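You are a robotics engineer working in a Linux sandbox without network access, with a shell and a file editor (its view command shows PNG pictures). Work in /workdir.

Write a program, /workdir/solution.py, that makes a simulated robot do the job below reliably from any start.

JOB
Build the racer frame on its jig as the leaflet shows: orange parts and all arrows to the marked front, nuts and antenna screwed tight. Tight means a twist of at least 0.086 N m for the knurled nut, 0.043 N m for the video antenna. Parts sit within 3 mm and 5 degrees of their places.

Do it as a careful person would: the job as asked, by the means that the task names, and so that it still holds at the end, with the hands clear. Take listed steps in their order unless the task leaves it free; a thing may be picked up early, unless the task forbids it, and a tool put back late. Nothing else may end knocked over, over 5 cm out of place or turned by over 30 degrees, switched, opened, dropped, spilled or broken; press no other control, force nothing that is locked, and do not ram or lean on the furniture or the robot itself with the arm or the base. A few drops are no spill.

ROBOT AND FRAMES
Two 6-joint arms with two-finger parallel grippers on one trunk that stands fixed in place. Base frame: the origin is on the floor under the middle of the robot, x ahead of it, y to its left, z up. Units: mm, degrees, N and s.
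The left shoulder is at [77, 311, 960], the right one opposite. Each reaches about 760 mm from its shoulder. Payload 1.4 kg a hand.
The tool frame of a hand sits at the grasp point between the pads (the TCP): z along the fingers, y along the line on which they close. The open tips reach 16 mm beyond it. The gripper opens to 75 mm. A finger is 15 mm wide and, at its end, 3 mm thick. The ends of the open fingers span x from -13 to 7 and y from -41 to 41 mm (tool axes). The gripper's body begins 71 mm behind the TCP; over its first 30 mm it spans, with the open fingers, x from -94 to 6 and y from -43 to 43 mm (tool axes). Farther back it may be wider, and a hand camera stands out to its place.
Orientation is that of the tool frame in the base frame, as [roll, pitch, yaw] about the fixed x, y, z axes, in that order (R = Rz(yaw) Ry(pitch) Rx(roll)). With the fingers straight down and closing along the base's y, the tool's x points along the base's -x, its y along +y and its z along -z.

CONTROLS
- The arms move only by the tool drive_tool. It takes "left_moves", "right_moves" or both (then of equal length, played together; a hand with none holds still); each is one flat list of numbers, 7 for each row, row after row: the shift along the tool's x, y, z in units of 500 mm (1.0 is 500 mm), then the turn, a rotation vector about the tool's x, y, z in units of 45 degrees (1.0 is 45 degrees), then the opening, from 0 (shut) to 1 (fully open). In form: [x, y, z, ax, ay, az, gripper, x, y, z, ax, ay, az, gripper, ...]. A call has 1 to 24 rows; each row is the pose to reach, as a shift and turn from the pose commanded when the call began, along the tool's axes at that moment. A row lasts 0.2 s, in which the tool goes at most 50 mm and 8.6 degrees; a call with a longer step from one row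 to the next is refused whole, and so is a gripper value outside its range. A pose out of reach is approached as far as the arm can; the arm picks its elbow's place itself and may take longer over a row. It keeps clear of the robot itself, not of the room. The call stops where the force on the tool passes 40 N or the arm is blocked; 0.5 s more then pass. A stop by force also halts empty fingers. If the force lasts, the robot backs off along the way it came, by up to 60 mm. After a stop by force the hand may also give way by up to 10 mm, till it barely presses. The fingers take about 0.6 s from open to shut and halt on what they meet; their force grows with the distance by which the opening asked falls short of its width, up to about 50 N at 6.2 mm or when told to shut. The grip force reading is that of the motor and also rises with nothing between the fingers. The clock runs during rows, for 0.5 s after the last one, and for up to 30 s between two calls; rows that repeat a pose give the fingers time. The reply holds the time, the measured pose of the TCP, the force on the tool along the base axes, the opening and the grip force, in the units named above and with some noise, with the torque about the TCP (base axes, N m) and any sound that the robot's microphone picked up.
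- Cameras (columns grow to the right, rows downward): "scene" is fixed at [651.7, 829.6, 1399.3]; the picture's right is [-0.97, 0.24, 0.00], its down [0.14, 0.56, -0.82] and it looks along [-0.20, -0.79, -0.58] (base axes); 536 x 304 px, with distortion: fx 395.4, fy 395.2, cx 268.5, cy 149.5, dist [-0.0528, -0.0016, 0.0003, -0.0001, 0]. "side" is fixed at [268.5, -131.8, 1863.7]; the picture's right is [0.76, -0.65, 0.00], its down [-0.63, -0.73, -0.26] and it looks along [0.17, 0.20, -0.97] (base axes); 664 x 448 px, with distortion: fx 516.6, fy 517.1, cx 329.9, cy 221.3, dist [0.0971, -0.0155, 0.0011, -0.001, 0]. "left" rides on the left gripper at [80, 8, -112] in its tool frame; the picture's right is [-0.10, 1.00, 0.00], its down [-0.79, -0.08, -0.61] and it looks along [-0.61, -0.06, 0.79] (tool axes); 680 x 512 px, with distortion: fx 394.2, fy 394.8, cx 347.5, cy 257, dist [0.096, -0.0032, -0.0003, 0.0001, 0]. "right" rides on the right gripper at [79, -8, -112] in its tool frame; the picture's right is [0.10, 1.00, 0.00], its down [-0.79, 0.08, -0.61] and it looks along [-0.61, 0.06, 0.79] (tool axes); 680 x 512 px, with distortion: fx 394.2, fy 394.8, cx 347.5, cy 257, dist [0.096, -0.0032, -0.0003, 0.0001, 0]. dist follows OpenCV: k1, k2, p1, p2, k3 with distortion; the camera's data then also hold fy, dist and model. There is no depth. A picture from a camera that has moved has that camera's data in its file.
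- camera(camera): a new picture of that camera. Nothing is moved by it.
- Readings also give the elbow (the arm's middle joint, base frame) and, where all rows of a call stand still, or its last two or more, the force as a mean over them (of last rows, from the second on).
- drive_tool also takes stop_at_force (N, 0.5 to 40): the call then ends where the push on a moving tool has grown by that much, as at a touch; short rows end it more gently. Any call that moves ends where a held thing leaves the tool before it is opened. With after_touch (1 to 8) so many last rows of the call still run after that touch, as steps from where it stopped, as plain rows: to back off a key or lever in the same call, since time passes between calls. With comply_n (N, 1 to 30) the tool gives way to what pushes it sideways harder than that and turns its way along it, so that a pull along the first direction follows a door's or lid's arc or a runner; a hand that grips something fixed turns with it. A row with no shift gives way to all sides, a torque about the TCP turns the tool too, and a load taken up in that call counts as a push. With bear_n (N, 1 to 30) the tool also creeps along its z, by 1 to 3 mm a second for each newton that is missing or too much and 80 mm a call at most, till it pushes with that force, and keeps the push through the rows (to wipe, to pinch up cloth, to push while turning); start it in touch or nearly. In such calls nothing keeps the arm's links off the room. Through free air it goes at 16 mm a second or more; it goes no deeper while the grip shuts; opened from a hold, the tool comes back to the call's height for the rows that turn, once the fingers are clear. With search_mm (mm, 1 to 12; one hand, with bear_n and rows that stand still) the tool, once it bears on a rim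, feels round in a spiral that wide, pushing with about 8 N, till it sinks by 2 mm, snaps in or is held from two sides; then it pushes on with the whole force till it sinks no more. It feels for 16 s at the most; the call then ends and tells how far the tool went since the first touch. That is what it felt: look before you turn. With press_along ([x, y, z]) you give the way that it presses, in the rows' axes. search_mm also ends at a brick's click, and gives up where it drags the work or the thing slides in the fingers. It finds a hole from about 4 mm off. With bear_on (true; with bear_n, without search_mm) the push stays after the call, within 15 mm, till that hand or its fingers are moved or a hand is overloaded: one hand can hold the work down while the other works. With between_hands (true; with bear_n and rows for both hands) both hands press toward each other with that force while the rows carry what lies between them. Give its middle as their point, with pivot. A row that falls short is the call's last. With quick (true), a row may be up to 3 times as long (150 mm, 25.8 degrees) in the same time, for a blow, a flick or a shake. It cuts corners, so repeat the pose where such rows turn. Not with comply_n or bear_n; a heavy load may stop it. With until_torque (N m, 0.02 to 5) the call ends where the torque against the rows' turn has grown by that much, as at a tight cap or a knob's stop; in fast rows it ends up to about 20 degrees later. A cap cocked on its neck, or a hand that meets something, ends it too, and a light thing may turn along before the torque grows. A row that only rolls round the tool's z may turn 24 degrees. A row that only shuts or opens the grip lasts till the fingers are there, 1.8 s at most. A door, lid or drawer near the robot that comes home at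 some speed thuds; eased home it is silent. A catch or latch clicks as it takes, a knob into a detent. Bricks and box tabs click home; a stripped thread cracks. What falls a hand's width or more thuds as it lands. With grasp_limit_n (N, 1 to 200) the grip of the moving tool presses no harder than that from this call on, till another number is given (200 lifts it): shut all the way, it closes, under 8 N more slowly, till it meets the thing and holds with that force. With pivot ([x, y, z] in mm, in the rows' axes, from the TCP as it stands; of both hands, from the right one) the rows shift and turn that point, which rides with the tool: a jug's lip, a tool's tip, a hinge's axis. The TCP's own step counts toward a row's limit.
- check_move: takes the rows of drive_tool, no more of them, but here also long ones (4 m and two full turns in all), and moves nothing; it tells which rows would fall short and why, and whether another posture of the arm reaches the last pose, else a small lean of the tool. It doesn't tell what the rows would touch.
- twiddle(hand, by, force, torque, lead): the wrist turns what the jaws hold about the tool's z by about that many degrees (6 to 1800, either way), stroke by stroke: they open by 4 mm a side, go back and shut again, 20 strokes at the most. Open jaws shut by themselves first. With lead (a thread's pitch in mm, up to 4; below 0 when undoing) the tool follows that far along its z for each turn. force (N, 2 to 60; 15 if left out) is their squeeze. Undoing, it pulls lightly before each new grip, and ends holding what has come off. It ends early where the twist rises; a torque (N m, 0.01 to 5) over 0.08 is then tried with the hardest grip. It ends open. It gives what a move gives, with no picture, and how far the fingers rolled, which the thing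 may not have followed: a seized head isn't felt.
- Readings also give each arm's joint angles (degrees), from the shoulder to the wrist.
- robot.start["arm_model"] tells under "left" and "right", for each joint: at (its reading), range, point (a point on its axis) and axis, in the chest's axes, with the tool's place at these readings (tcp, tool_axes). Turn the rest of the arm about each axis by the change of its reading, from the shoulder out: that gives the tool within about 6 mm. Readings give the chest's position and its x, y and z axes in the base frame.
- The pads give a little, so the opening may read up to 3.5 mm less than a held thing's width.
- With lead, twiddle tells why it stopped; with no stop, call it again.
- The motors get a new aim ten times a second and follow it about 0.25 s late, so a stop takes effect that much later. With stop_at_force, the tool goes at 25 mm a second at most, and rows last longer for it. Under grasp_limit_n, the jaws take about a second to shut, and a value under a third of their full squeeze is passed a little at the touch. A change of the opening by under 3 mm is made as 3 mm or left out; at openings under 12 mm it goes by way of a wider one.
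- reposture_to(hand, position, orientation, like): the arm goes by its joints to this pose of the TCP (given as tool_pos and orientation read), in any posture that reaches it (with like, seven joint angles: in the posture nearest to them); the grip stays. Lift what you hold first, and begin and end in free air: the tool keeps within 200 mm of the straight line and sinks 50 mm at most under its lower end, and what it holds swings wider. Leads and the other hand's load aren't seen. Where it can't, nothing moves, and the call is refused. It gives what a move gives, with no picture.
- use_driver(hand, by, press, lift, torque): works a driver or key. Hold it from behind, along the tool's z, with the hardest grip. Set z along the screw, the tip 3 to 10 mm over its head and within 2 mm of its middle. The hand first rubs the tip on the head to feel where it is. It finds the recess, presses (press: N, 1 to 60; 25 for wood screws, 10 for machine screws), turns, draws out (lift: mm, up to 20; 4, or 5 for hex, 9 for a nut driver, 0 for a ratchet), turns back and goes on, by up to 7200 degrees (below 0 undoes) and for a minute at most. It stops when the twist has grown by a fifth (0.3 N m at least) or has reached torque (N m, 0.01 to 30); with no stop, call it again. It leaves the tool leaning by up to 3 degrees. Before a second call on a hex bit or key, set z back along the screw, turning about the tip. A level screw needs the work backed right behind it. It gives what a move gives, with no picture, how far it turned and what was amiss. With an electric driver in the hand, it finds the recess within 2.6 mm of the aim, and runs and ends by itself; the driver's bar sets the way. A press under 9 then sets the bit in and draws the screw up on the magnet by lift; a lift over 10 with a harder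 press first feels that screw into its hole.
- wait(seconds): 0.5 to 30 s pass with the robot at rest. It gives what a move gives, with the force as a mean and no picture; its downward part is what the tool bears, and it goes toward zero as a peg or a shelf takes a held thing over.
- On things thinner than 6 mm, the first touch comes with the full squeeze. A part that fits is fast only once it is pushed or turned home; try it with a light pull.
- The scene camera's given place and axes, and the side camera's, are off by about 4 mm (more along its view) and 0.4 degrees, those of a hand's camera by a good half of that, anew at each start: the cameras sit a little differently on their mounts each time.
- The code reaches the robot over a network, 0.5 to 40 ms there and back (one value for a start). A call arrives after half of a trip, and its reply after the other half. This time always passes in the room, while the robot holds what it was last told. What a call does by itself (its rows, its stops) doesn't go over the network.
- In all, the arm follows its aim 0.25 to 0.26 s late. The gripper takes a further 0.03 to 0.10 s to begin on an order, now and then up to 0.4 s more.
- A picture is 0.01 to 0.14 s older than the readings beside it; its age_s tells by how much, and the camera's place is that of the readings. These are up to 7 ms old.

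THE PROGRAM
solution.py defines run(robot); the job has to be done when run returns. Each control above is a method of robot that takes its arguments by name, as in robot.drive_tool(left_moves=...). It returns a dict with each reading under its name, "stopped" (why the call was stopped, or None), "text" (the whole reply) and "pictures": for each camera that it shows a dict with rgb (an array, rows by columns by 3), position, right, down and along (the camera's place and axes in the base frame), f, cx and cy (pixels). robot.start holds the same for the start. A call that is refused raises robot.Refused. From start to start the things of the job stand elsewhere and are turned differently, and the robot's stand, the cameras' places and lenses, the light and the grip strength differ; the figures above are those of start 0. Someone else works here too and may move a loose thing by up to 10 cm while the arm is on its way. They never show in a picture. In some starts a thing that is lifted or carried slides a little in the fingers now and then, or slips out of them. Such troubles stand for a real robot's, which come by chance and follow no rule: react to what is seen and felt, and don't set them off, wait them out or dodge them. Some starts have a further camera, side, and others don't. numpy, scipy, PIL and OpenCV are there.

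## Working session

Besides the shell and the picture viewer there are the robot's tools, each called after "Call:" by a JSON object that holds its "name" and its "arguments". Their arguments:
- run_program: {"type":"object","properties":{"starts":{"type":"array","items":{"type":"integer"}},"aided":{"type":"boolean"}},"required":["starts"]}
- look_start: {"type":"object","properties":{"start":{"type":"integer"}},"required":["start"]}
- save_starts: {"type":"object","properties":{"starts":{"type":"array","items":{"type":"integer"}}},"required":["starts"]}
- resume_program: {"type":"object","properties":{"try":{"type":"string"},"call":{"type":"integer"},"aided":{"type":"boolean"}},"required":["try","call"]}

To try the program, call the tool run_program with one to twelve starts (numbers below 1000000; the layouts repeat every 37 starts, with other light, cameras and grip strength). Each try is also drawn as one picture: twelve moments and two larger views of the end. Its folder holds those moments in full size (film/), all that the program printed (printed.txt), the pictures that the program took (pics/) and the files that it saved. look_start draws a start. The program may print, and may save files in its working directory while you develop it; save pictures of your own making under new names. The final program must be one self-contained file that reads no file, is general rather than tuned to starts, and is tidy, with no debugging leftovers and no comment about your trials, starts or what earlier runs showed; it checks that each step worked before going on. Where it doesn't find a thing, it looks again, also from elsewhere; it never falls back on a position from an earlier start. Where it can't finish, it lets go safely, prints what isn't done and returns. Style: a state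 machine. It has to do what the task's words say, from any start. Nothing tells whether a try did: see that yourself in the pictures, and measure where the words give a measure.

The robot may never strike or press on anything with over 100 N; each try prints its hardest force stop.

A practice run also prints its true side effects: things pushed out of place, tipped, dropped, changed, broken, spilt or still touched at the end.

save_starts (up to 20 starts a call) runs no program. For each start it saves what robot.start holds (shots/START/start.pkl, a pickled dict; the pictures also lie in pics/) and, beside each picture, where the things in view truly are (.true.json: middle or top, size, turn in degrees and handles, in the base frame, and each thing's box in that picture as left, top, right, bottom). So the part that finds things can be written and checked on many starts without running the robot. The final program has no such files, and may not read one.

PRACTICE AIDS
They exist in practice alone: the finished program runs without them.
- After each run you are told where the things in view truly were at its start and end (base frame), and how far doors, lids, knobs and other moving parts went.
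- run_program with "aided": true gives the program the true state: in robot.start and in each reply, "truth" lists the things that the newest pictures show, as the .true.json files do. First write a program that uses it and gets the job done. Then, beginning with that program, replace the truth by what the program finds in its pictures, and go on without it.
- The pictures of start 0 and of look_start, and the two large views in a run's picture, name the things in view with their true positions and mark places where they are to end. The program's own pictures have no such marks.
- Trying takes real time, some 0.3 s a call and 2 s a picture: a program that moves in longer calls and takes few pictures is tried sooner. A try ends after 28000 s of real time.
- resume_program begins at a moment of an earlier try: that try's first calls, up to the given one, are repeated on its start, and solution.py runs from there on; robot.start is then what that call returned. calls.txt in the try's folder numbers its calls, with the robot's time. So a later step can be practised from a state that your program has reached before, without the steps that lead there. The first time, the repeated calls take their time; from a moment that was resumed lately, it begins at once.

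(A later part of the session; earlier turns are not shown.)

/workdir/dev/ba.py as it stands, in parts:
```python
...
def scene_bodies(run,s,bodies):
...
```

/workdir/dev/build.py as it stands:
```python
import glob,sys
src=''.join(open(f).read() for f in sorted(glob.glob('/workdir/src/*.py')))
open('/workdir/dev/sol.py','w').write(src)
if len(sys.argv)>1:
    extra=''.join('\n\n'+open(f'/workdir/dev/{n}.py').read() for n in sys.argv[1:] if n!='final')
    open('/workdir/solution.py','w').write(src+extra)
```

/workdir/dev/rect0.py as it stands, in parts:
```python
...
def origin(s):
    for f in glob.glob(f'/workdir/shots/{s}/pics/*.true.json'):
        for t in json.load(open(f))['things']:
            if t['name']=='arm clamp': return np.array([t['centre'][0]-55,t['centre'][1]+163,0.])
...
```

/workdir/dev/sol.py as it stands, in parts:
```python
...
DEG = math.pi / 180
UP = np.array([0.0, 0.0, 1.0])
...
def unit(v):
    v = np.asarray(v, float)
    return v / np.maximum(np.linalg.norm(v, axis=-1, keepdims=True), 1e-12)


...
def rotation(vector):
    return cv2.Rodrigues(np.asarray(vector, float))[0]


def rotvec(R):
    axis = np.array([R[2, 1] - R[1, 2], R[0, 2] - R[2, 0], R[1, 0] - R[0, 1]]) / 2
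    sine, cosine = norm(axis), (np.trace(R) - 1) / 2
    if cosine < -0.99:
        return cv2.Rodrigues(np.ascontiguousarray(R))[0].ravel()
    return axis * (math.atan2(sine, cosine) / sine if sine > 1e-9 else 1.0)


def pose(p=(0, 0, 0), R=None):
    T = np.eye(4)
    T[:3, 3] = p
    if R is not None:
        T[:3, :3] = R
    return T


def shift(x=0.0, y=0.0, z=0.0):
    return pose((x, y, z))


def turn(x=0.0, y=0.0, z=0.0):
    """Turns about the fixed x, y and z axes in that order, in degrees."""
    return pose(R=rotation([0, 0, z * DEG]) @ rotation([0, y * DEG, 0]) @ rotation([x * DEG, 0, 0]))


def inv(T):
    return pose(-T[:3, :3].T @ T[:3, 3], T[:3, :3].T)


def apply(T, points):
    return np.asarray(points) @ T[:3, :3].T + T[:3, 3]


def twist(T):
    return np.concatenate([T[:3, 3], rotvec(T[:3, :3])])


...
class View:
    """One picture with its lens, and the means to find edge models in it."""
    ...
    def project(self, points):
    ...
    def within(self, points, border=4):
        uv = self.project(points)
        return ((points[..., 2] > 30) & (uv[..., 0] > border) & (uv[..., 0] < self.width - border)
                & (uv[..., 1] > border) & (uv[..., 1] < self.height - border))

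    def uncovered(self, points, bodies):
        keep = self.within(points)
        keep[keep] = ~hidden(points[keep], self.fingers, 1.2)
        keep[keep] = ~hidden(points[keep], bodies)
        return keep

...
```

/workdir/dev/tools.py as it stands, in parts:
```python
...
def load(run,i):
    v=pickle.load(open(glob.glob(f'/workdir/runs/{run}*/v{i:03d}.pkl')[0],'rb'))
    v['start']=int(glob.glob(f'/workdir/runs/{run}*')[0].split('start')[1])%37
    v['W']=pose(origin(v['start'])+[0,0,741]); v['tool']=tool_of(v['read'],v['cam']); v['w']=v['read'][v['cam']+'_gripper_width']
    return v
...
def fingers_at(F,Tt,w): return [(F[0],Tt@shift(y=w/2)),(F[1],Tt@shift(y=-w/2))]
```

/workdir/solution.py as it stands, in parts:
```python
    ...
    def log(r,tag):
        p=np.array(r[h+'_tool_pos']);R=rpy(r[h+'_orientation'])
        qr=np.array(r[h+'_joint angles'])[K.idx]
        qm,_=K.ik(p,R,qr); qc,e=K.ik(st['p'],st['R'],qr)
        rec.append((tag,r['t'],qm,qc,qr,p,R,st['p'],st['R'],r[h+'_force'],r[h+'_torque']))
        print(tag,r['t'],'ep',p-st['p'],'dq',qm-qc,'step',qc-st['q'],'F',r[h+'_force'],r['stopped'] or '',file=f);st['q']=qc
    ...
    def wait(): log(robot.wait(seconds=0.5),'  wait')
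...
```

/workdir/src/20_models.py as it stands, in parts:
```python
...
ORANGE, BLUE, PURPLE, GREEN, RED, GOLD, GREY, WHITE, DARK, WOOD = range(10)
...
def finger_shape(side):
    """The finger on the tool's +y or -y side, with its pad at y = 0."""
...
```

View /workdir/view/m.png

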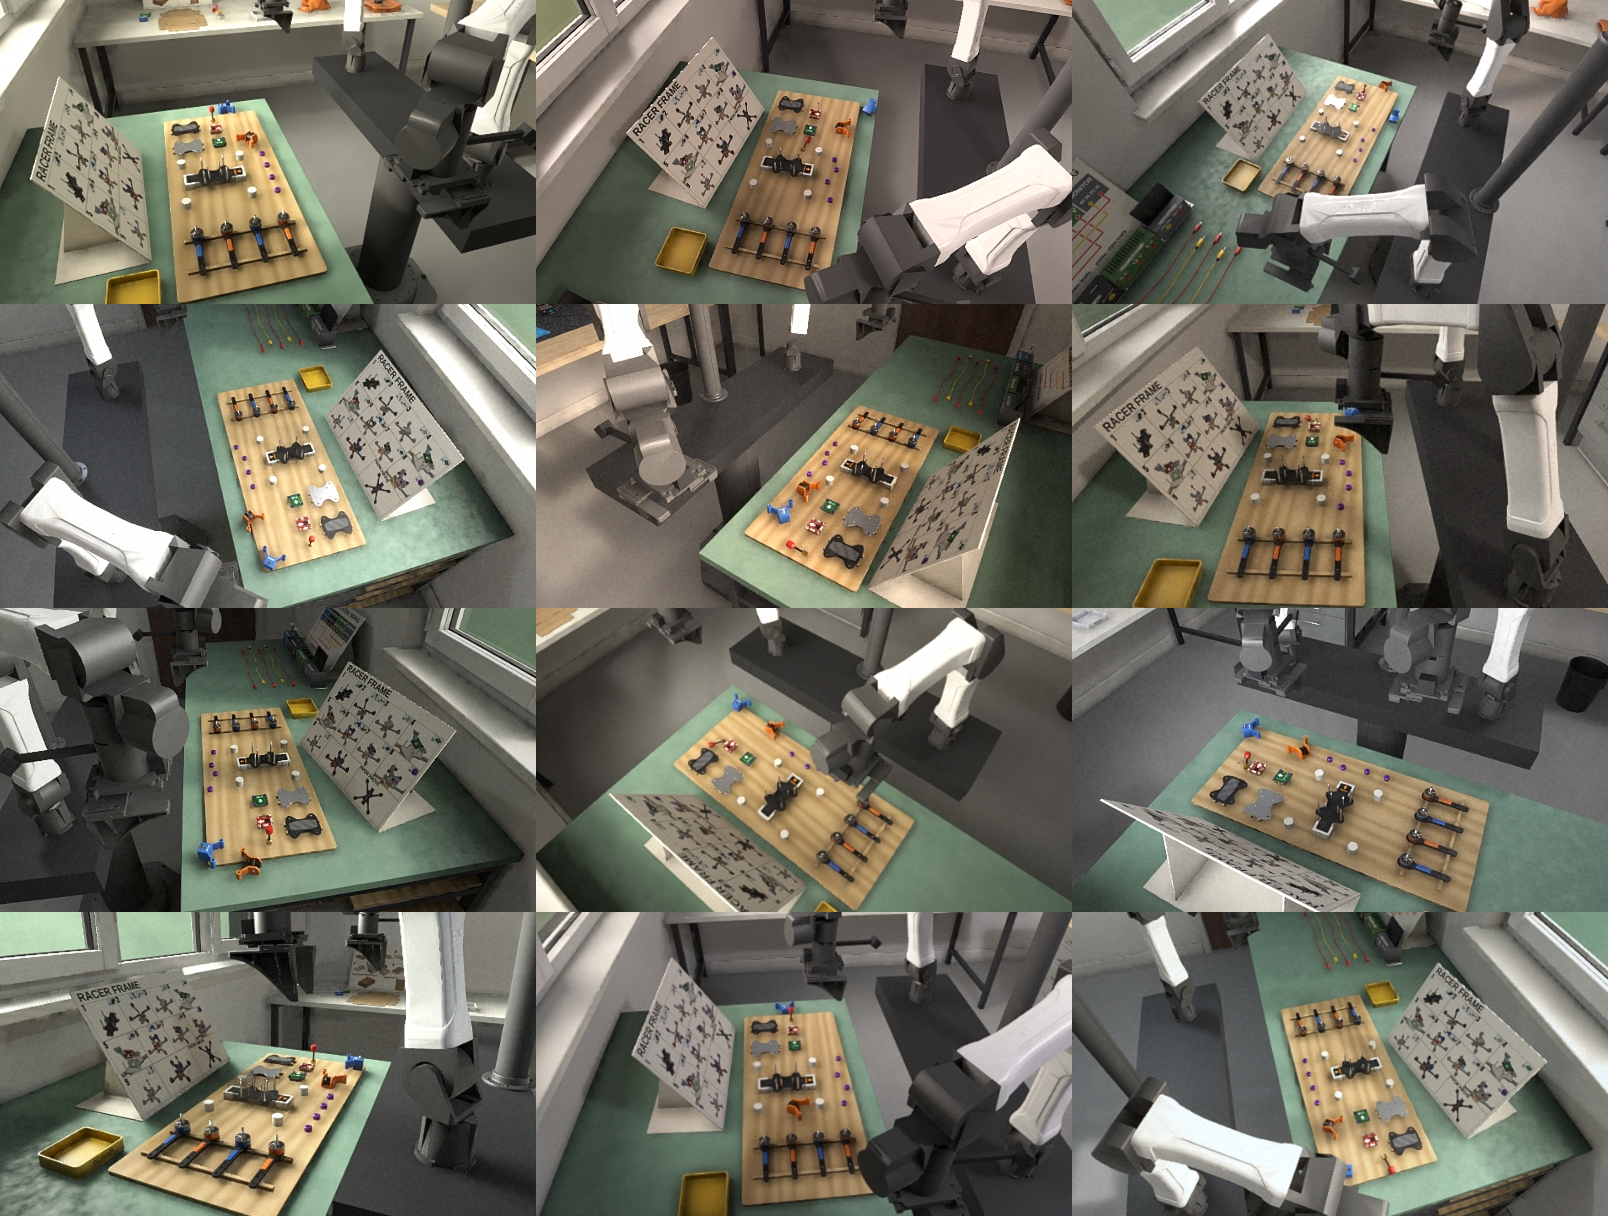

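```bash
cd /workdir; python3 - <<'E'
import sys;sys.path.insert(0,'dev')
from tools import *
np.set_printoptions(precision=3)
out=[]
for s in range(37):
  st=pickle.load(open(f'shots/{s}/start.pkl','rb'))
  for h in ('left','right'):
    m=st['arm_model'][h];P=np.array(m['point']);A=np.array(m['axis']);q=m['at'];R=np.array(m['tool_axes']).T
    e=np.cross(A[1],UP);n=np.linalg.norm
    C=P[5]+A[5]*((P[6]-P[5])@A[5])
    f=P[4]-P[3];u=P[3]-P[1]
    out.append([(P[1]-P[0])@e,n(u),n(f),np.degrees(np.arctan2(u@e,u[2]))-q[1],np.degrees(np.arctan2(f@e,f[2]))-q[1]-q[3],n(C-P[4]),(C-P[4])@A[5],*(R.T@(np.array(m['tcp'])-C)),(C-P[0])@A[1],*np.abs(st['chest position'])])
print(np.mean(out,0),np.std(out,0))
E
cat > src/40_arm.py <<'E'


# ---------------------------------------------------------------- the arms

UPPER, FORE, ELBOW_BEND, WRIST, SHOULDER_OUT = 264.0, 252.2, 13.77 * DEG, 74.0, 20.0
TCP_FROM_WRIST = np.array([44.0, 0.0, 166.5])
DOWN = np.diag([-1.0, 1.0, -1.0])
LOWEST = np.array([-140, -88, 26, -88, -88, -118]) * DEG
HIGHEST = np.array([140, 118, 175, 88, 88, 118]) * DEG
OPEN = 75.0


def hand_pose(point, yaw, tilt):
    """The tool at a point: its fingers lean forward by tilt, and forward is at yaw."""
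    return pose(point) @ turn(y=-tilt, z=yaw) @ pose(R=DOWN)


def forward(q):
    """Tool pose in the shoulder's frame, its Jacobian (tool frame) and the joints' loads."""
    swing = turn(z=q[0] / DEG)[:3, :3]
    out, across = swing[:, 0], swing[:, 1]
    pitch = q[1] + q[2] + q[3] - math.pi
    shoulder = SHOULDER_OUT * out
    elbow = shoulder + UPPER * (math.sin(q[1]) * out + math.cos(q[1]) * UP)
    fore = q[1] + q[2] - ELBOW_BEND
    wrist = elbow + FORE * (math.sin(fore) * out + math.cos(fore) * UP)
    link = swing @ rotation([0, pitch, 0])
    centre = wrist - WRIST * link[:, 2]
    R = link @ rotation([q[4], 0, 0]) @ rotation([0, 0, q[5]]) @ DOWN
    tcp = centre + R @ TCP_FROM_WRIST
    points = np.array([0 * UP, shoulder, elbow, wrist, centre, centre])
    axes = np.array([UP, across, across, across, link[:, 0], -R[:, 2]])
    J = np.vstack([R.T @ np.cross(axes, tcp - points).T, R.T @ axes.T])
    masses = np.array([0, 1.2, 1.0, 0.4, 0.4, 0.7])
    middles = np.array([shoulder, (shoulder + elbow) / 2, (elbow + wrist) / 2, (wrist + centre) / 2,
                        centre, tcp + R @ [-40, 0, -90]])
    levers = np.cumsum((masses[:, None] * middles)[::-1], 0)[::-1] - np.cumsum(masses[::-1])[::-1, None] * points
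    return pose(tcp, R), J, (np.cross(levers, -0.00981 * UP) * axes).sum(1)


def backward(T):
    """Joint angles for tool poses in the shoulder's frame, and the degrees left to any limit."""
    R = T[..., :3, :3] @ DOWN
    centre = T[..., :3, 3] - T[..., :3, :3] @ TCP_FROM_WRIST
    swing = np.arctan2(centre[..., 1], centre[..., 0])
    c, s = np.cos(swing)[..., None], np.sin(swing)[..., None]
    out, across = c * R[..., 0, :] + s * R[..., 1, :], c * R[..., 1, :] - s * R[..., 0, :]
    pitch = np.arctan2(out[..., 2], R[..., 2, 2])
    u = np.hypot(centre[..., 0], centre[..., 1]) + WRIST * np.sin(pitch) - SHOULDER_OUT
    z = centre[..., 2] + WRIST * np.cos(pitch)
    cosine = (u * u + z * z - UPPER ** 2 - FORE ** 2) / (2 * UPPER * FORE)
    bend = np.arccos(np.clip(cosine, -1, 1))
    upper = np.arctan2(u, z) - np.arctan2(FORE * np.sin(bend), UPPER + FORE * np.cos(bend))
    elbow = bend + ELBOW_BEND
    q = np.stack([swing, upper, elbow, pitch + math.pi - upper - elbow,
                  -np.arcsin(np.clip(across[..., 2], -1, 1)), np.arctan2(across[..., 0], across[..., 1])], -1)
    room = np.minimum(q - LOWEST, HIGHEST - q).min(-1) / DEG
    return q, room - 100 * np.maximum(cosine - 1, 0)


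def tool_reading(reply, hand):
    return pose(reply[hand + "_tool_pos"]) @ turn(*reply[hand + "_orientation"])
E
python3 dev/build.py; python3 - <<'E'
import sys;sys.path.insert(0,'dev')
from tools import *
for s in (0,7):
  st=pickle.load(open(f'shots/{s}/start.pkl','rb'))
  for h in ('left','right'):
    S=pose(st['chest position'],np.array(st['chest axes']).T)@shift(*st['arm_model'][h]['point'][0][:2],st['arm_model'][h]['point'][1][2])
    T=inv(S)@tool_reading(st,h);q,room=backward(T);print(q/DEG,room,st[h+'_joint angles'],twist(inv(T)@forward(q)[0]))
E
```

```text
[ 19.995 263.995 252.235   0.001 -13.763  74.004  -0.     43.996   0.004 166.3    -0.005   0.065   0.065 959.989] [0.032 0.031 0.041 0.01  0.011 0.04  0.041 0.04  0.045 0.041 0.03  0.062 0.058 0.086]
[ 33.98   4.63 101.12  73.67   0.69 -34.  ] 14.330146063314428 [-34.0, 4.6, 0.0, 101.2, 73.6, 90.7, -34.0] [-0. -0.  0. -0. -0. -0.]
[-32.7    4.91 100.98  73.73  -0.59  32.48] 14.26958135178894 [-32.7, 4.9, 0.0, 101.0, 73.7, 90.6, -32.5] [-0.  0. -0.  0.  0.  0.]
[ 33.97   4.75 101.2   73.54   0.75 -33.99] 14.458127631086361 [-34.0, 4.8, 0.0, 101.2, 73.6, 90.7, -34.0] [-0. -0. -0. -0.  0. -0.]
[ 32.6   18.38  84.33  77.04  -0.16 -32.52] 10.957158928305507 [32.6, 18.4, 0.0, 84.4, 77.0, 90.2, 32.5] [-0.  0.  0.  0. -0.  0.]
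```

```bash
cd /workdir; sed -i 's/166.5\])/166.3])/' src/40_arm.py; cat > dev/x_ctl.py <<'E'
def run(robot):
    import pickle
    st=robot.start;h='right';log=[]
    S=pose(st['chest position'],np.array(st['chest axes']).T)@shift(60,-300,0)
    cur={'aim':inv(S)@tool_reading(st,h)}
    def drive(qs,tag,**kw):
        Ts=[forward(q)[0] for q in qs];rows=[]
        for T in Ts:
            d=twist(inv(cur['aim'])@T);rows+=list(d[:3]/500)+list(d[3:]/DEG/45)+[1.0]
        r=robot.drive_tool(right_moves=[float(v) for v in rows],**kw);cur['aim']=Ts[-1]
        q=backward(inv(S)@tool_reading(r,h))[0];log.append((tag,np.array(qs),q,r['t'],r['stopped'],r[h+'_force']));return q
    def line(a,b,n): return [a+(b-a)*(i+1)/n for i in range(n)]
    rng=np.random.default_rng(1)
    q=backward(cur['aim'])[0]
    first=st['left_tool_pos'][1]>300 and st['right_tool_pos'][1]<-300
    for r,tilt in ([(420,10),(560,32)] if first else [(500,20),(620,44)]):
        T0=turn(z=-5)@hand_pose((r,0,-90),-10,tilt);q0,room=backward(T0);print(room)
        n=22;drive(line(q,q0,n),'go');q=q0
        up=lambda mm:backward(shift(z=mm)@T0)[0]-q0
        for k in range(7):
            for mode in ('dither','dither2','approach'):
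                away=rng.normal(0,1,6)*DEG;q1=q0+rng.normal(0,.15,6)*DEG
                if mode=='dither':
                    amp=np.array([.6,1.2,1.2,1.2,.6,.6])*DEG*np.array([1,1,-1,1,1,1])
                    drive([q0+away,q0+away]+[q1+amp*a for a in(1,-.85,.7,-.58,.46,-.34,.22,-.1,0)],mode)
                elif mode=='dither2':
                    amp=np.array([.9,2,2,2,1,1])*DEG*np.array([1,1,-1,1,1,1])
                    drive([q0+away,q0+away]+[q1+amp*(-1)**i*(1-i/16) for i in range(17)],mode)
                else:
                    back=up(10)+np.array([.7,0,0,0,.8,.8])*DEG
                    drive([q0+away,q0+away,q1+back,q1+back]+line(q1+back,q1,4),mode)
                if k<4:
                    for j in (1,2): drive(line(q1+up(3-3*j),q1+up(-3*j),2),mode+' down')
            q=log[-1][1][-1]
        drive([q0],'rest')
        for k in range(3):
            log.append(('wait',None,backward(inv(S)@tool_reading(robot.wait(seconds=.5),h))[0],0,0,0))
        q=q0
        for k in range(30):
            q=q+np.array([.06,.06,-.1,.1,.1,.1])*DEG*(1 if k<15 else -1)*1.2;drive([q],'creep')
    pickle.dump(log,open('log.pkl','wb'))
E
python3 dev/build.py x_ctl; python3 -c "
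import pickle
for s in (0,1,2,3,4,5,6,7,8):
    st=pickle.load(open(f'/workdir/shots/{s}/start.pkl','rb'));print(s,st['left_tool_pos'],st['right_tool_pos'])"
```

```text
0 [260.2, 467.0, 973.9] [264.7, -461.3, 973.2]
1 [289.7, 416.8, 971.5] [321.6, -228.9, 974.7]
2 [322.0, 94.1, 974.1] [322.4, -227.9, 974.6]
3 [257.5, 462.9, 1001.3] [262.4, -459.3, 972.7]
4 [297.3, 150.6, 995.2] [315.7, -110.0, 974.7]
5 [288.6, 422.5, 975.1] [225.5, -494.6, 1001.4]
6 [298.3, 403.3, 973.1] [210.3, -512.6, 974.7]
7 [260.1, 467.2, 973.1] [316.6, -108.4, 974.6]
8 [274.8, 446.3, 973.3] [247.1, -479.5, 1002.2]
```

Call:
{"name": "run_program", "arguments": {"starts": [0,1]}}

```text
start 0: the program ran to its end; ended at 234 s after 160 calls; force stops 0; side effects: none; picture: runs/009_start0/film.png
truly, at the start (base frame, mm): orange motor arm middle [462.0, 262.0, 769.0], turned -90.0 degrees; orange motor arm middle [590.0, 262.0, 769.0], turned -90.0 degrees; blue motor arm middle [526.0, 262.0, 769.0], turned -90.0 degrees; blue motor arm middle [654.0, 262.0, 769.0], turned -90.0 degrees; arm clamp middle [643.0, -138.0, 750.0], turned -90.0 degrees; speed controller middle [553.0, -138.0, 752.0], turned 0.0 degrees; flight controller middle [553.0, -214.0, 752.0], turned -90.0 degrees; camera cage middle [466.0, -124.0, 756.0], turned -54.0 degrees; tail mount middle [501.0, -339.0, 751.0], turned -81.0 degrees; top plate middle [643.0, -242.0, 751.0], turned -90.0 degrees; knurled nut middle [443.0, 106.0, 746.0], turned -90.0 degrees; knurled nut middle [443.0, 52.0, 746.0], turned -90.0 degrees; knurled nut middle [443.0, -2.0, 746.0], turned -90.0 degrees; knurled nut middle [443.0, -56.0, 746.0], turned -90.0 degrees; video antenna middle [553.0, -275.0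, 768.0], turned -90.0 degrees
truly, at the end (base frame, mm): orange motor arm middle [462.0, 262.0, 769.0], turned -90.0 degrees; orange motor arm middle [590.0, 262.0, 769.0], turned -90.0 degrees; blue motor arm middle [526.0, 262.0, 769.0], turned -90.0 degrees; blue motor arm middle [654.0, 262.0, 769.0], turned -90.0 degrees; arm clamp middle [643.0, -138.0, 750.0], turned -90.0 degrees; speed controller middle [553.0, -138.0, 752.0], turned 0.0 degrees; flight controller middle [553.0, -214.0, 752.0], turned -90.0 degrees; camera cage middle [466.0, -124.0, 756.0], turned -54.0 degrees; tail mount middle [501.0, -339.0, 751.0], turned -81.0 degrees; top plate middle [643.0, -242.0, 751.0], turned -90.0 degrees; knurled nut middle [443.0, 106.0, 746.0], turned -90.0 degrees; knurled nut middle [443.0, 52.0, 746.0], turned -90.0 degrees; knurled nut middle [443.0, -2.0, 746.0], turned -90.0 degrees; knurled nut middle [443.0, -56.0, 746.0], turned -90.0 degrees; video antenna middle [553.0, -275.0, 768.0], turned -90.0 degrees; bottom plate middle [588.0, 25.0, 781.0], turned -90.0 degrees
35.03854262925544
35.657663443533544

start 1: the program ran to its end; ended at 239 s after 160 calls; force stops 0; side effects: none; picture: runs/009_start1/film.png
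truly, at the start (base frame, mm): orange motor arm middle [362.0, 162.0, 769.0], turned -90.0 degrees; orange motor arm middle [490.0, 162.0, 769.0], turned -90.0 degrees; blue motor arm middle [426.0, 162.0, 769.0], turned -90.0 degrees; blue motor arm middle [554.0, 162.0, 769.0], turned -90.0 degrees; arm clamp middle [543.0, -238.0, 750.0], turned -90.0 degrees; speed controller middle [453.0, -238.0, 752.0], turned 0.0 degrees; flight controller middle [453.0, -314.0, 752.0], turned -90.0 degrees; camera cage middle [498.0, -439.0, 745.0], turned 173.0 degrees; tail mount middle [347.0, -399.0, 760.0], turned 30.0 degrees; top plate middle [543.0, -342.0, 751.0], turned -90.0 degrees; knurled nut middle [343.0, 6.0, 746.0], turned -90.0 degrees; knurled nut middle [332.0, -33.0, 746.0], turned -58.0 degrees; knurled nut middle [325.0, -121.0, 746.0], turned 19.0 degrees; knurled nut middle [343.0, -156.0, 746.0], turned -90.0 degrees; video antenna middle [453.0, -375.0, 768.0], turned -90.0 degrees; bottom plate middle [488.0, -75.0, 781.0], turned -90.0 degrees
truly, at the end (base frame, mm): orange motor arm middle [362.0, 162.0, 769.0], turned -90.0 degrees; orange motor arm middle [490.0, 162.0, 769.0], turned -90.0 degrees; blue motor arm middle [426.0, 162.0, 769.0], turned -90.0 degrees; blue motor arm middle [554.0, 162.0, 769.0], turned -90.0 degrees; arm clamp middle [543.0, -238.0, 750.0], turned -90.0 degrees; speed controller middle [453.0, -238.0, 752.0], turned 0.0 degrees; flight controller middle [453.0, -314.0, 752.0], turned -90.0 degrees; camera cage middle [498.0, -439.0, 745.0], turned 173.0 degrees; tail mount middle [347.0, -399.0, 760.0], turned 30.0 degrees; top plate middle [543.0, -342.0, 751.0], turned -90.0 degrees; knurled nut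 middle [343.0, 6.0, 746.0], turned -90.0 degrees; knurled nut middle [332.0, -33.0, 746.0], turned -58.0 degrees; knurled nut middle [325.0, -121.0, 746.0], turned 19.0 degrees; knurled nut middle [343.0, -156.0, 746.0], turned -90.0 degrees; video antenna middle [453.0, -375.0, 768.0], turned -90.0 degrees; frame leaflet middle [753.0, -57.0, 863.0], turned -86.0 degrees
38.905548661697914
30.679515838333582
```

```bash
cd /workdir; cat > dev/t9.py <<'E'
from tools import *
for run in ('009_start0','009_start1'):
    L=pickle.load(open(f'runs/{run}/log.pkl','rb'));gos=[i for i,l in enumerate(L) if l[0]=='go']+[len(L)]
    for a,b in zip(gos,gos[1:]):
        seg=L[a:b];print('---',run,seg[0][1][-1]/DEG)
        def cart(qc,qa): A,B=forward(qc)[0],forward(qa)[0];return np.r_[B[:3,3]-A[:3,3],rotvec(B[:3,:3]@A[:3,:3].T)/DEG]
        for mode in ('dither','dither2','approach'):
            e=np.array([(l[2]-l[1][-1])/DEG for l in seg if l[0]==mode]);c=np.array([cart(l[1][-1],l[2]) for l in seg if l[0]==mode])
            print(f'{mode:9}','q mean',e.mean(0),'sd',e.std(0),'xyz mean',c.mean(0)[:3],'sd',c.std(0))
            d=np.array([[cart(seg[i][2],seg[i+j][2])[:3] for j in(1,2)] for i in range(len(seg)-2) if seg[i][0]==mode and seg[i+1][0]==mode+' down'])
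            print('      down3/6 mean',d.mean(0).ravel(),'sd',d.std(0).ravel())
        w=[l[2] for l in seg if l[0] in('rest','wait')];print('wait',(np.diff(w,axis=0)/DEG).round(2).tolist())
        if a==0 and run[-1]=='0':
            c=[l for l in seg if l[0]=='creep']
            for l in c: print((l[1][-1]-c[0][1][-1])/DEG,(l[2]-c[0][2])/DEG)
E
python3 dev/t9.py
```

```text
--- 009_start0 [-5.33 36.29 80.89 52.96 -1.67 -9.52]
dither    q mean [ 0.02  0.1   0.08 -0.07  0.04  0.02] sd [0.08 0.09 0.16 0.17 0.08 0.07] xyz mean [-0.25  0.25 -1.04] sd [0.47 0.59 0.94 0.09 0.09 0.08]
      down3/6 mean [ 0.37 -0.15 -1.12  0.43  0.52 -3.7 ] sd [0.36 0.21 0.45 0.36 0.59 0.41]
dither2   q mean [ 0.05  0.14  0.1  -0.12 -0.08  0.02] sd [0.09 0.13 0.23 0.1  0.1  0.13] xyz mean [-0.21  0.16 -1.42] sd [0.82 0.52 0.7  0.08 0.13 0.12]
      down3/6 mean [ 0.78  0.17 -0.7   1.   -0.38 -3.15] sd [0.48 0.51 0.39 0.31 0.47 0.93]
approach  q mean [ 0.21 -0.12 -0.07 -0.02  0.09  0.21] sd [0.04 0.18 0.43 0.34 0.17 0.12] xyz mean [0.75 1.57 1.16] sd [0.86 0.52 1.26 0.15 0.11 0.15]
      down3/6 mean [-0.65  0.   -2.7  -0.5  -0.37 -5.38] sd [0.29 0.22 0.72 0.25 0.27 1.21]
wait [[0.0, 0.0, -0.0, -0.0, 0.02, 0.1], [0.0, 0.0, 0.0, 0.0, 0.0, 0.0], [0.0, 0.0, 0.0, 0.0, 0.0, 0.0]]
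[0. 0. 0. 0. 0. 0.] [0. 0. 0. 0. 0. 0.]
[ 0.07  0.07 -0.12  0.12  0.12  0.12] [ 0.23  0.    0.25 -0.25 -0.   -0.03]
[ 0.14  0.14 -0.24  0.24  0.24  0.24] [ 0.32  0.29 -0.28  0.29  0.08  0.16]
[ 0.22  0.22 -0.36  0.36  0.36  0.36] [ 0.31  0.34 -0.36  0.32  0.08  0.17]
[ 0.29  0.29 -0.48  0.48  0.48  0.48] [ 0.34  0.29 -0.26  0.27  0.08  0.15]
[ 0.36  0.36 -0.6   0.6   0.6   0.6 ] [ 0.43  0.37 -0.33  0.58  0.59  0.45]
[ 0.43  0.43 -0.72  0.72  0.72  0.72] [ 0.46  0.36 -0.32  0.59  0.52  0.62]
[ 0.5   0.5  -0.84  0.84  0.84  0.84] [ 0.62  0.36 -0.34  0.61  0.51  0.55]
[ 0.58  0.58 -0.96  0.96  0.96  0.96] [ 0.7   0.42 -0.45  0.65  0.54  0.77]
[ 0.65  0.65 -1.08  1.08  1.08  1.08] [ 0.62  0.44 -0.68  1.08  1.12  1.04]
[ 0.72  0.72 -1.2   1.2   1.2   1.2 ] [ 0.72  0.6  -0.97  1.11  1.09  0.94]
[ 0.79  0.79 -1.32  1.32  1.32  1.32] [ 0.79  0.63 -1.08  1.2   1.1   0.97]
[ 0.86  0.86 -1.44  1.44  1.44  1.44] [ 0.89  1.   -1.8   1.86  1.06  1.07]
[ 0.94  0.94 -1.56  1.56  1.56  1.56] [ 0.77  0.91 -1.42  1.33  1.35  1.19]
[ 1.01  1.01 -1.68  1.68  1.68  1.68] [ 1.07  1.08 -1.32  1.35  1.44  1.48]
[ 0.94  0.94 -1.56  1.56  1.56  1.56] [ 1.01  1.01 -1.24  1.35  1.45  1.54]
[ 0.86  0.86 -1.44  1.44  1.44  1.44] [ 0.94  0.98 -1.45  1.59  1.44  1.51]
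[ 0.79  0.79 -1.32  1.32  1.32  1.32] [ 0.91  0.98 -1.55  1.58  1.42  1.44]
[ 0.72  0.72 -1.2   1.2   1.2   1.2 ] [ 0.93  0.94 -1.49  1.53  0.94  1.03]
[ 0.65  0.65 -1.08  1.08  1.08  1.08] [ 0.77  0.95 -1.37  1.38  1.05  1.09]
[ 0.58  0.58 -0.96  0.96  0.96  0.96] [ 0.76  0.95 -1.37  1.38  1.05  1.1 ]
[ 0.5   0.5  -0.84  0.84  0.84  0.84] [ 0.66  0.67 -0.4   0.5   0.99  0.91]
[ 0.43  0.43 -0.72  0.72  0.72  0.72] [ 0.65  0.71 -0.4   0.45  0.99  0.92]
[ 0.36  0.36 -0.6   0.6   0.6   0.6 ] [ 0.52  0.72 -0.97  1.09  0.54  0.55]
[ 0.29  0.29 -0.48  0.48  0.48  0.48] [ 0.43  0.78 -1.07  1.12  0.55  0.64]
[ 0.22  0.22 -0.36  0.36  0.36  0.36] [0.31 0.45 0.03 0.04 0.57 0.46]
[ 0.14  0.14 -0.24  0.24  0.24  0.24] [0.14 0.45 0.04 0.02 0.59 0.54]
[ 0.07  0.07 -0.12  0.12  0.12  0.12] [ 0.21  0.13  0.51 -0.24 -0.    0.17]
[0. 0. 0. 0. 0. 0.] [ 0.15  0.2   0.45 -0.26  0.11  0.23]
[-0.07 -0.07  0.12 -0.12 -0.12 -0.12] [ 0.07  0.12  0.48 -0.22  0.1   0.22]
--- 009_start0 [-4.01 49.7  61.66 37.11 -5.8  -9.35]
dither    q mean [ 0.11 -0.04  0.27 -0.15 -0.11  0.05] sd [0.08 0.15 0.26 0.18 0.11 0.15] xyz mean [-0.5   0.7  -0.98] sd [0.59 0.71 0.89 0.09 0.06 0.13]
      down3/6 mean [-0.33 -0.12 -2.32 -0.3  -0.47 -4.45] sd [0.98 0.38 0.98 0.61 0.29 0.84]
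dither2   q mean [ 0.07 -0.05  0.38 -0.21 -0.02  0.01] sd [0.08 0.14 0.18 0.18 0.11 0.11] xyz mean [-0.79  0.68 -1.47] sd [0.54 0.7  0.95 0.08 0.15 0.08]
      down3/6 mean [ 0.2  -0.08 -1.5   0.5   0.2  -3.1 ] sd [0.83 0.39 0.85 0.21 0.49 0.58]
approach  q mean [ 0.19 -0.04 -0.22  0.19  0.18  0.08] sd [0.09 0.16 0.37 0.22 0.2  0.13] xyz mean [0.51 2.34 1.37] sd [0.89 0.53 1.81 0.16 0.21 0.13]
      down3/6 mean [-0.53 -0.27 -2.4  -0.23 -0.32 -4.7 ] sd [0.27 0.66 0.98 0.25 0.76 0.8 ]
wait [[-0.01, -0.0, -0.02, 0.02, 0.01, 0.01], [0.0, 0.0, 0.0, 0.0, 0.0, 0.0], [0.0, 0.0, 0.0, 0.0, 0.0, 0.0]]
--- 009_start1 [-4.68 45.93 65.27 49.09 -3.51 -9.71]
dither    q mean [-0.01  0.05 -0.3   0.22  0.09  0.03] sd [0.05 0.14 0.2  0.15 0.07 0.07] xyz mean [0.45 0.15 0.93] sd [0.24 0.45 0.53 0.07 0.09 0.07]
      down3/6 mean [ 0.05 -0.05 -1.93  0.3  -0.05 -3.7 ] sd [0.56 0.39 0.93 0.32 0.23 0.35]
dither2   q mean [-0.02  0.02 -0.06  0.1   0.11  0.07] sd [0.05 0.1  0.28 0.23 0.09 0.06] xyz mean [-0.16  0.13  0.08] sd [0.44 0.45 1.01 0.07 0.11 0.09]
      down3/6 mean [ 0.35 -0.4  -1.07  1.23 -0.8  -2.35] sd [0.57 0.82 1.44 0.72 0.73 1.32]
approach  q mean [ 0.08 -0.04 -0.2   0.12  0.24  0.14] sd [0.09 0.1  0.25 0.24 0.15 0.07] xyz mean [0.61 1.26 1.29] sd [0.66 0.61 1.18 0.13 0.17 0.13]
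      down3/6 mean [ 0.2  -0.35 -2.12  0.18 -0.32 -4.02] sd [0.83 0.32 0.72 1.06 0.6  1.17]
wait [[-0.01, -0.12, 0.18, -0.16, -0.01, 0.01], [0.0, 0.0, 0.0, 0.0, 0.0, 0.0], [-0.01, 0.0, -0.0, 0.0, 0.0, 0.01]]
--- 009_start1 [-3.45 55.34 56.68 24.57 -8.   -8.36]
dither    q mean [ 0.08  0.19 -0.31  0.11 -0.05 -0.06] sd [0.07 0.22 0.28 0.32 0.11 0.05] xyz mean [ 0.65  0.73 -0.16] sd [0.3  0.64 2.19 0.1  0.2  0.06]
      down3/6 mean [ 0.33 -0.4  -1.78  0.48 -0.22 -3.6 ] sd [0.51 0.25 1.56 0.79 0.46 2.38]
dither2   q mean [-0.01  0.16 -0.06 -0.09  0.07  0.05] sd [0.06 0.17 0.31 0.31 0.09 0.08] xyz mean [ 0.33  0.04 -1.05] sd [0.37 0.66 1.1  0.06 0.09 0.1 ]
      down3/6 mean [-0.03 -0.15 -1.98  0.33  0.12 -2.98] sd [0.63 0.62 1.23 0.63 0.49 1.42]
approach  q mean [ 0.14  0.15 -0.37  0.19  0.1   0.06] sd [0.09 0.17 0.36 0.29 0.18 0.08] xyz mean [0.78 1.77 0.43] sd [0.57 0.62 1.75 0.13 0.1  0.1 ]
      down3/6 mean [ 0.4  -0.22 -0.85  0.55 -0.2  -3.4 ] sd [0.47 0.53 0.99 0.57 0.37 1.17]
wait [[0.01, -0.11, 0.23, -0.22, -0.02, 0.01], [0.0, 0.0, 0.0, 0.0, 0.0, 0.0], [-0.01, 0.0, -0.0, 0.0, 0.01, 0.01]]
```

```bash
cd /workdir; cat > dev/t10.py <<'E'
from ba import *
poses=pickle.load(open('dev/poses2.pkl','rb'));bodies={};K={};S={};F=[finger_shape(1),finger_shape(-1)];acc={}
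for (run,i),T in poses.items():
    v=load(run,i)
    if run not in K: K[run]=scene_bodies(run,v['start'],bodies)
    V=View(v['pic']);V.fingers=fingers_at(F,inv(V.given)@v['tool'],v['w']);hsv=cv2.cvtColor(V.smooth/255,cv2.COLOR_RGB2HSV)
    occ=[(S.setdefault(bodies[k]['expr'],None) or S.__setitem__(bodies[k]['expr'],eval(bodies[k]['expr'])) or S[bodies[k]['expr']],T@bodies[k]['T']) for k in K[run]]
    for k,(s,t) in zip(K[run],occ):
        sp=s.spots
        if k=='board':
            g=np.array(list(itertools.product(range(-170,110,14),range(-330,330,14),[0])));sp=np.vstack([sp,np.column_stack([g,g*0+UP,np.full(len(g),WOOD)])])
            g=np.array(list(itertools.product(range(-235,-190,14),range(-330,330,14),[-11])));sp=np.vstack([sp,np.column_stack([g,g*0+UP,np.full(len(g),DARK)])])
        p=apply(t,sp[:,:3]);keep=((sp[:,3:6]@t[:3,:3].T*unit(p)).sum(1)<-.2);keep[keep]=V.uncovered(p[keep],occ)
        uv=V.project(p[keep]).round().astype(int)
        for c,x in zip(sp[keep,6],hsv[uv[:,1],uv[:,0]]): acc.setdefault((int(c),bodies[k]['expr'][:6]),[]).append(x)
names='ORANGE BLUE PURPLE GREEN RED GOLD GREY WHITE TABLE WOOD'.split()
np.set_printoptions(precision=2)
for (c,e),a in sorted(acc.items()):
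    a=np.array(a);h=(a[:,0]+40)%360-40;print(f'{names[c]:7}{e:7}{len(a):6}',np.percentile(h,[10,25,50,75,90]).round(),np.percentile(a[:,1],[10,25,50,75,90]),np.percentile(a[:,2],[10,50,90]))
# board colour over starts, scene camera
out=[]
for s in range(37):
    st=pickle.load(open(f'shots/{s}/start.pkl','rb'));W=pose(origin(s)+[0,0,741])
    for cam in('scene','side'):
        if cam not in st['pictures']: continue
        V=View(st['pictures'][cam]);hsv=cv2.cvtColor(V.smooth/255,cv2.COLOR_RGB2HSV);r=[]
        for g in (itertools.product(range(-170,110,14),range(-330,330,14),[0]),itertools.product(range(-235,-190,14),range(-330,330,14),[-11])):
            p=apply(inv(V.given)@W,np.array(list(g)));uv=V.project(p[V.within(p)]).astype(int);r+=list(np.median(hsv[uv[:,1],uv[:,0]],0))
        out.append(r)
print(np.nanpercentile(out,[0,5,50,95,100],axis=0))
E
python3 dev/t10.py
```

```text
ORANGE cage_s   2008 [19. 21. 23. 25. 29.] [0.57 0.71 0.81 0.87 0.91] [0.29 0.6  0.98]
ORANGE motor_   1233 [20. 21. 22. 24. 27.] [0.37 0.65 0.8  0.87 0.92] [0.28 0.48 0.84]
BLUE   motor_   1613 [ 34. 213. 218. 221. 226.] [0.14 0.27 0.52 0.65 0.7 ] [0.18 0.34 0.76]
BLUE   tail_s    930 [200. 211. 216. 219. 224.] [0.21 0.38 0.53 0.61 0.65] [0.22 0.45 0.82]
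PURPLE nut_sh   1163 [ -9. 272. 279. 289. 307.] [0.42 0.51 0.58 0.62 0.65] [0.22 0.39 0.67]
PURPLE speed_    838 [ 66. 139. 253. 265. 273.] [0.21 0.3  0.41 0.54 0.75] [0.14 0.27 0.55]
GREEN  speed_   3694 [ 76. 116. 129. 135. 143.] [0.05 0.2  0.44 0.55 0.6 ] [0.23 0.42 0.98]
RED    antenn     51 [ 4.  5.  6.  7. 10.] [0.46 0.56 0.69 0.8  0.82] [0.6  0.86 0.97]
RED    flight   1619 [ 3.  5.  9. 16. 31.] [0.1  0.22 0.49 0.65 0.74] [0.36 0.63 0.99]
GOLD   antenn     38 [34. 36. 37. 39. 41.] [0.47 0.59 0.65 0.73 0.79] [0.5  0.85 0.98]
GOLD   tail_s     41 [ 34.  37.  38.  43. 216.] [0.17 0.5  0.62 0.7  0.74] [0.28 0.43 0.7 ]
GREY   antenn     20 [25. 32. 38. 77. 89.] [0.13 0.17 0.3  0.5  0.6 ] [0.22 0.31 0.66]
GREY   base_s   5862 [ 24.  33.  42.  64. 215.] [0.03 0.05 0.08 0.11 0.15] [0.13 0.31 0.61]
GREY   cage_s    474 [ 1. 12. 19. 24. 31.] [0.16 0.21 0.3  0.43 0.66] [0.09 0.16 0.3 ]
GREY   clamp_   4771 [ 22.  29.  43. 159. 213.] [0.01 0.03 0.05 0.09 0.1 ] [0.37 0.65 1.  ]
GREY   flight    245 [ 5. 11. 21. 28. 34.] [0.12 0.14 0.17 0.29 0.48] [0.13 0.23 0.63]
GREY   motor_    794 [ 17.  25.  32.  42. 219.] [0.05 0.09 0.11 0.18 0.37] [0.09 0.16 0.39]
GREY   top_sh   2009 [ 23.  27.  31.  39. 189.] [0.05 0.1  0.13 0.15 0.2 ] [0.16 0.32 0.75]
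WHITE  board_  14849 [ 32.  34.  37.  49. 138.] [0.03 0.07 0.18 0.3  0.38] [0.31 0.54 0.97]
WHITE  flight   1417 [ 8. 17. 30. 37. 55.] [0.02 0.09 0.19 0.4  0.54] [0.35 0.74 1.  ]
WHITE  speed_    883 [ 39.  62. 104. 145. 176.] [0.01 0.03 0.06 0.1  0.13] [0.65 0.93 1.  ]
TABLE  board_   1141 [ 91. 104. 111. 130. 153.] [0.15 0.17 0.18 0.19 0.22] [0.33 0.49 0.68]
WOOD   board_  22494 [32. 34. 36. 37. 39.] [0.27 0.34 0.39 0.43 0.47] [0.34 0.66 0.91]
[[ 30.13   0.22   0.44  54.06   0.06   0.31]
 [ 32.05   0.3    0.49  81.95   0.14   0.43]
 [ 35.51   0.4    0.6  124.36   0.18   0.55]
 [ 39.85   0.48   0.82 158.42   0.22   0.71]
 [ 48.14   0.48   0.97 171.13   0.26   0.76]]
```

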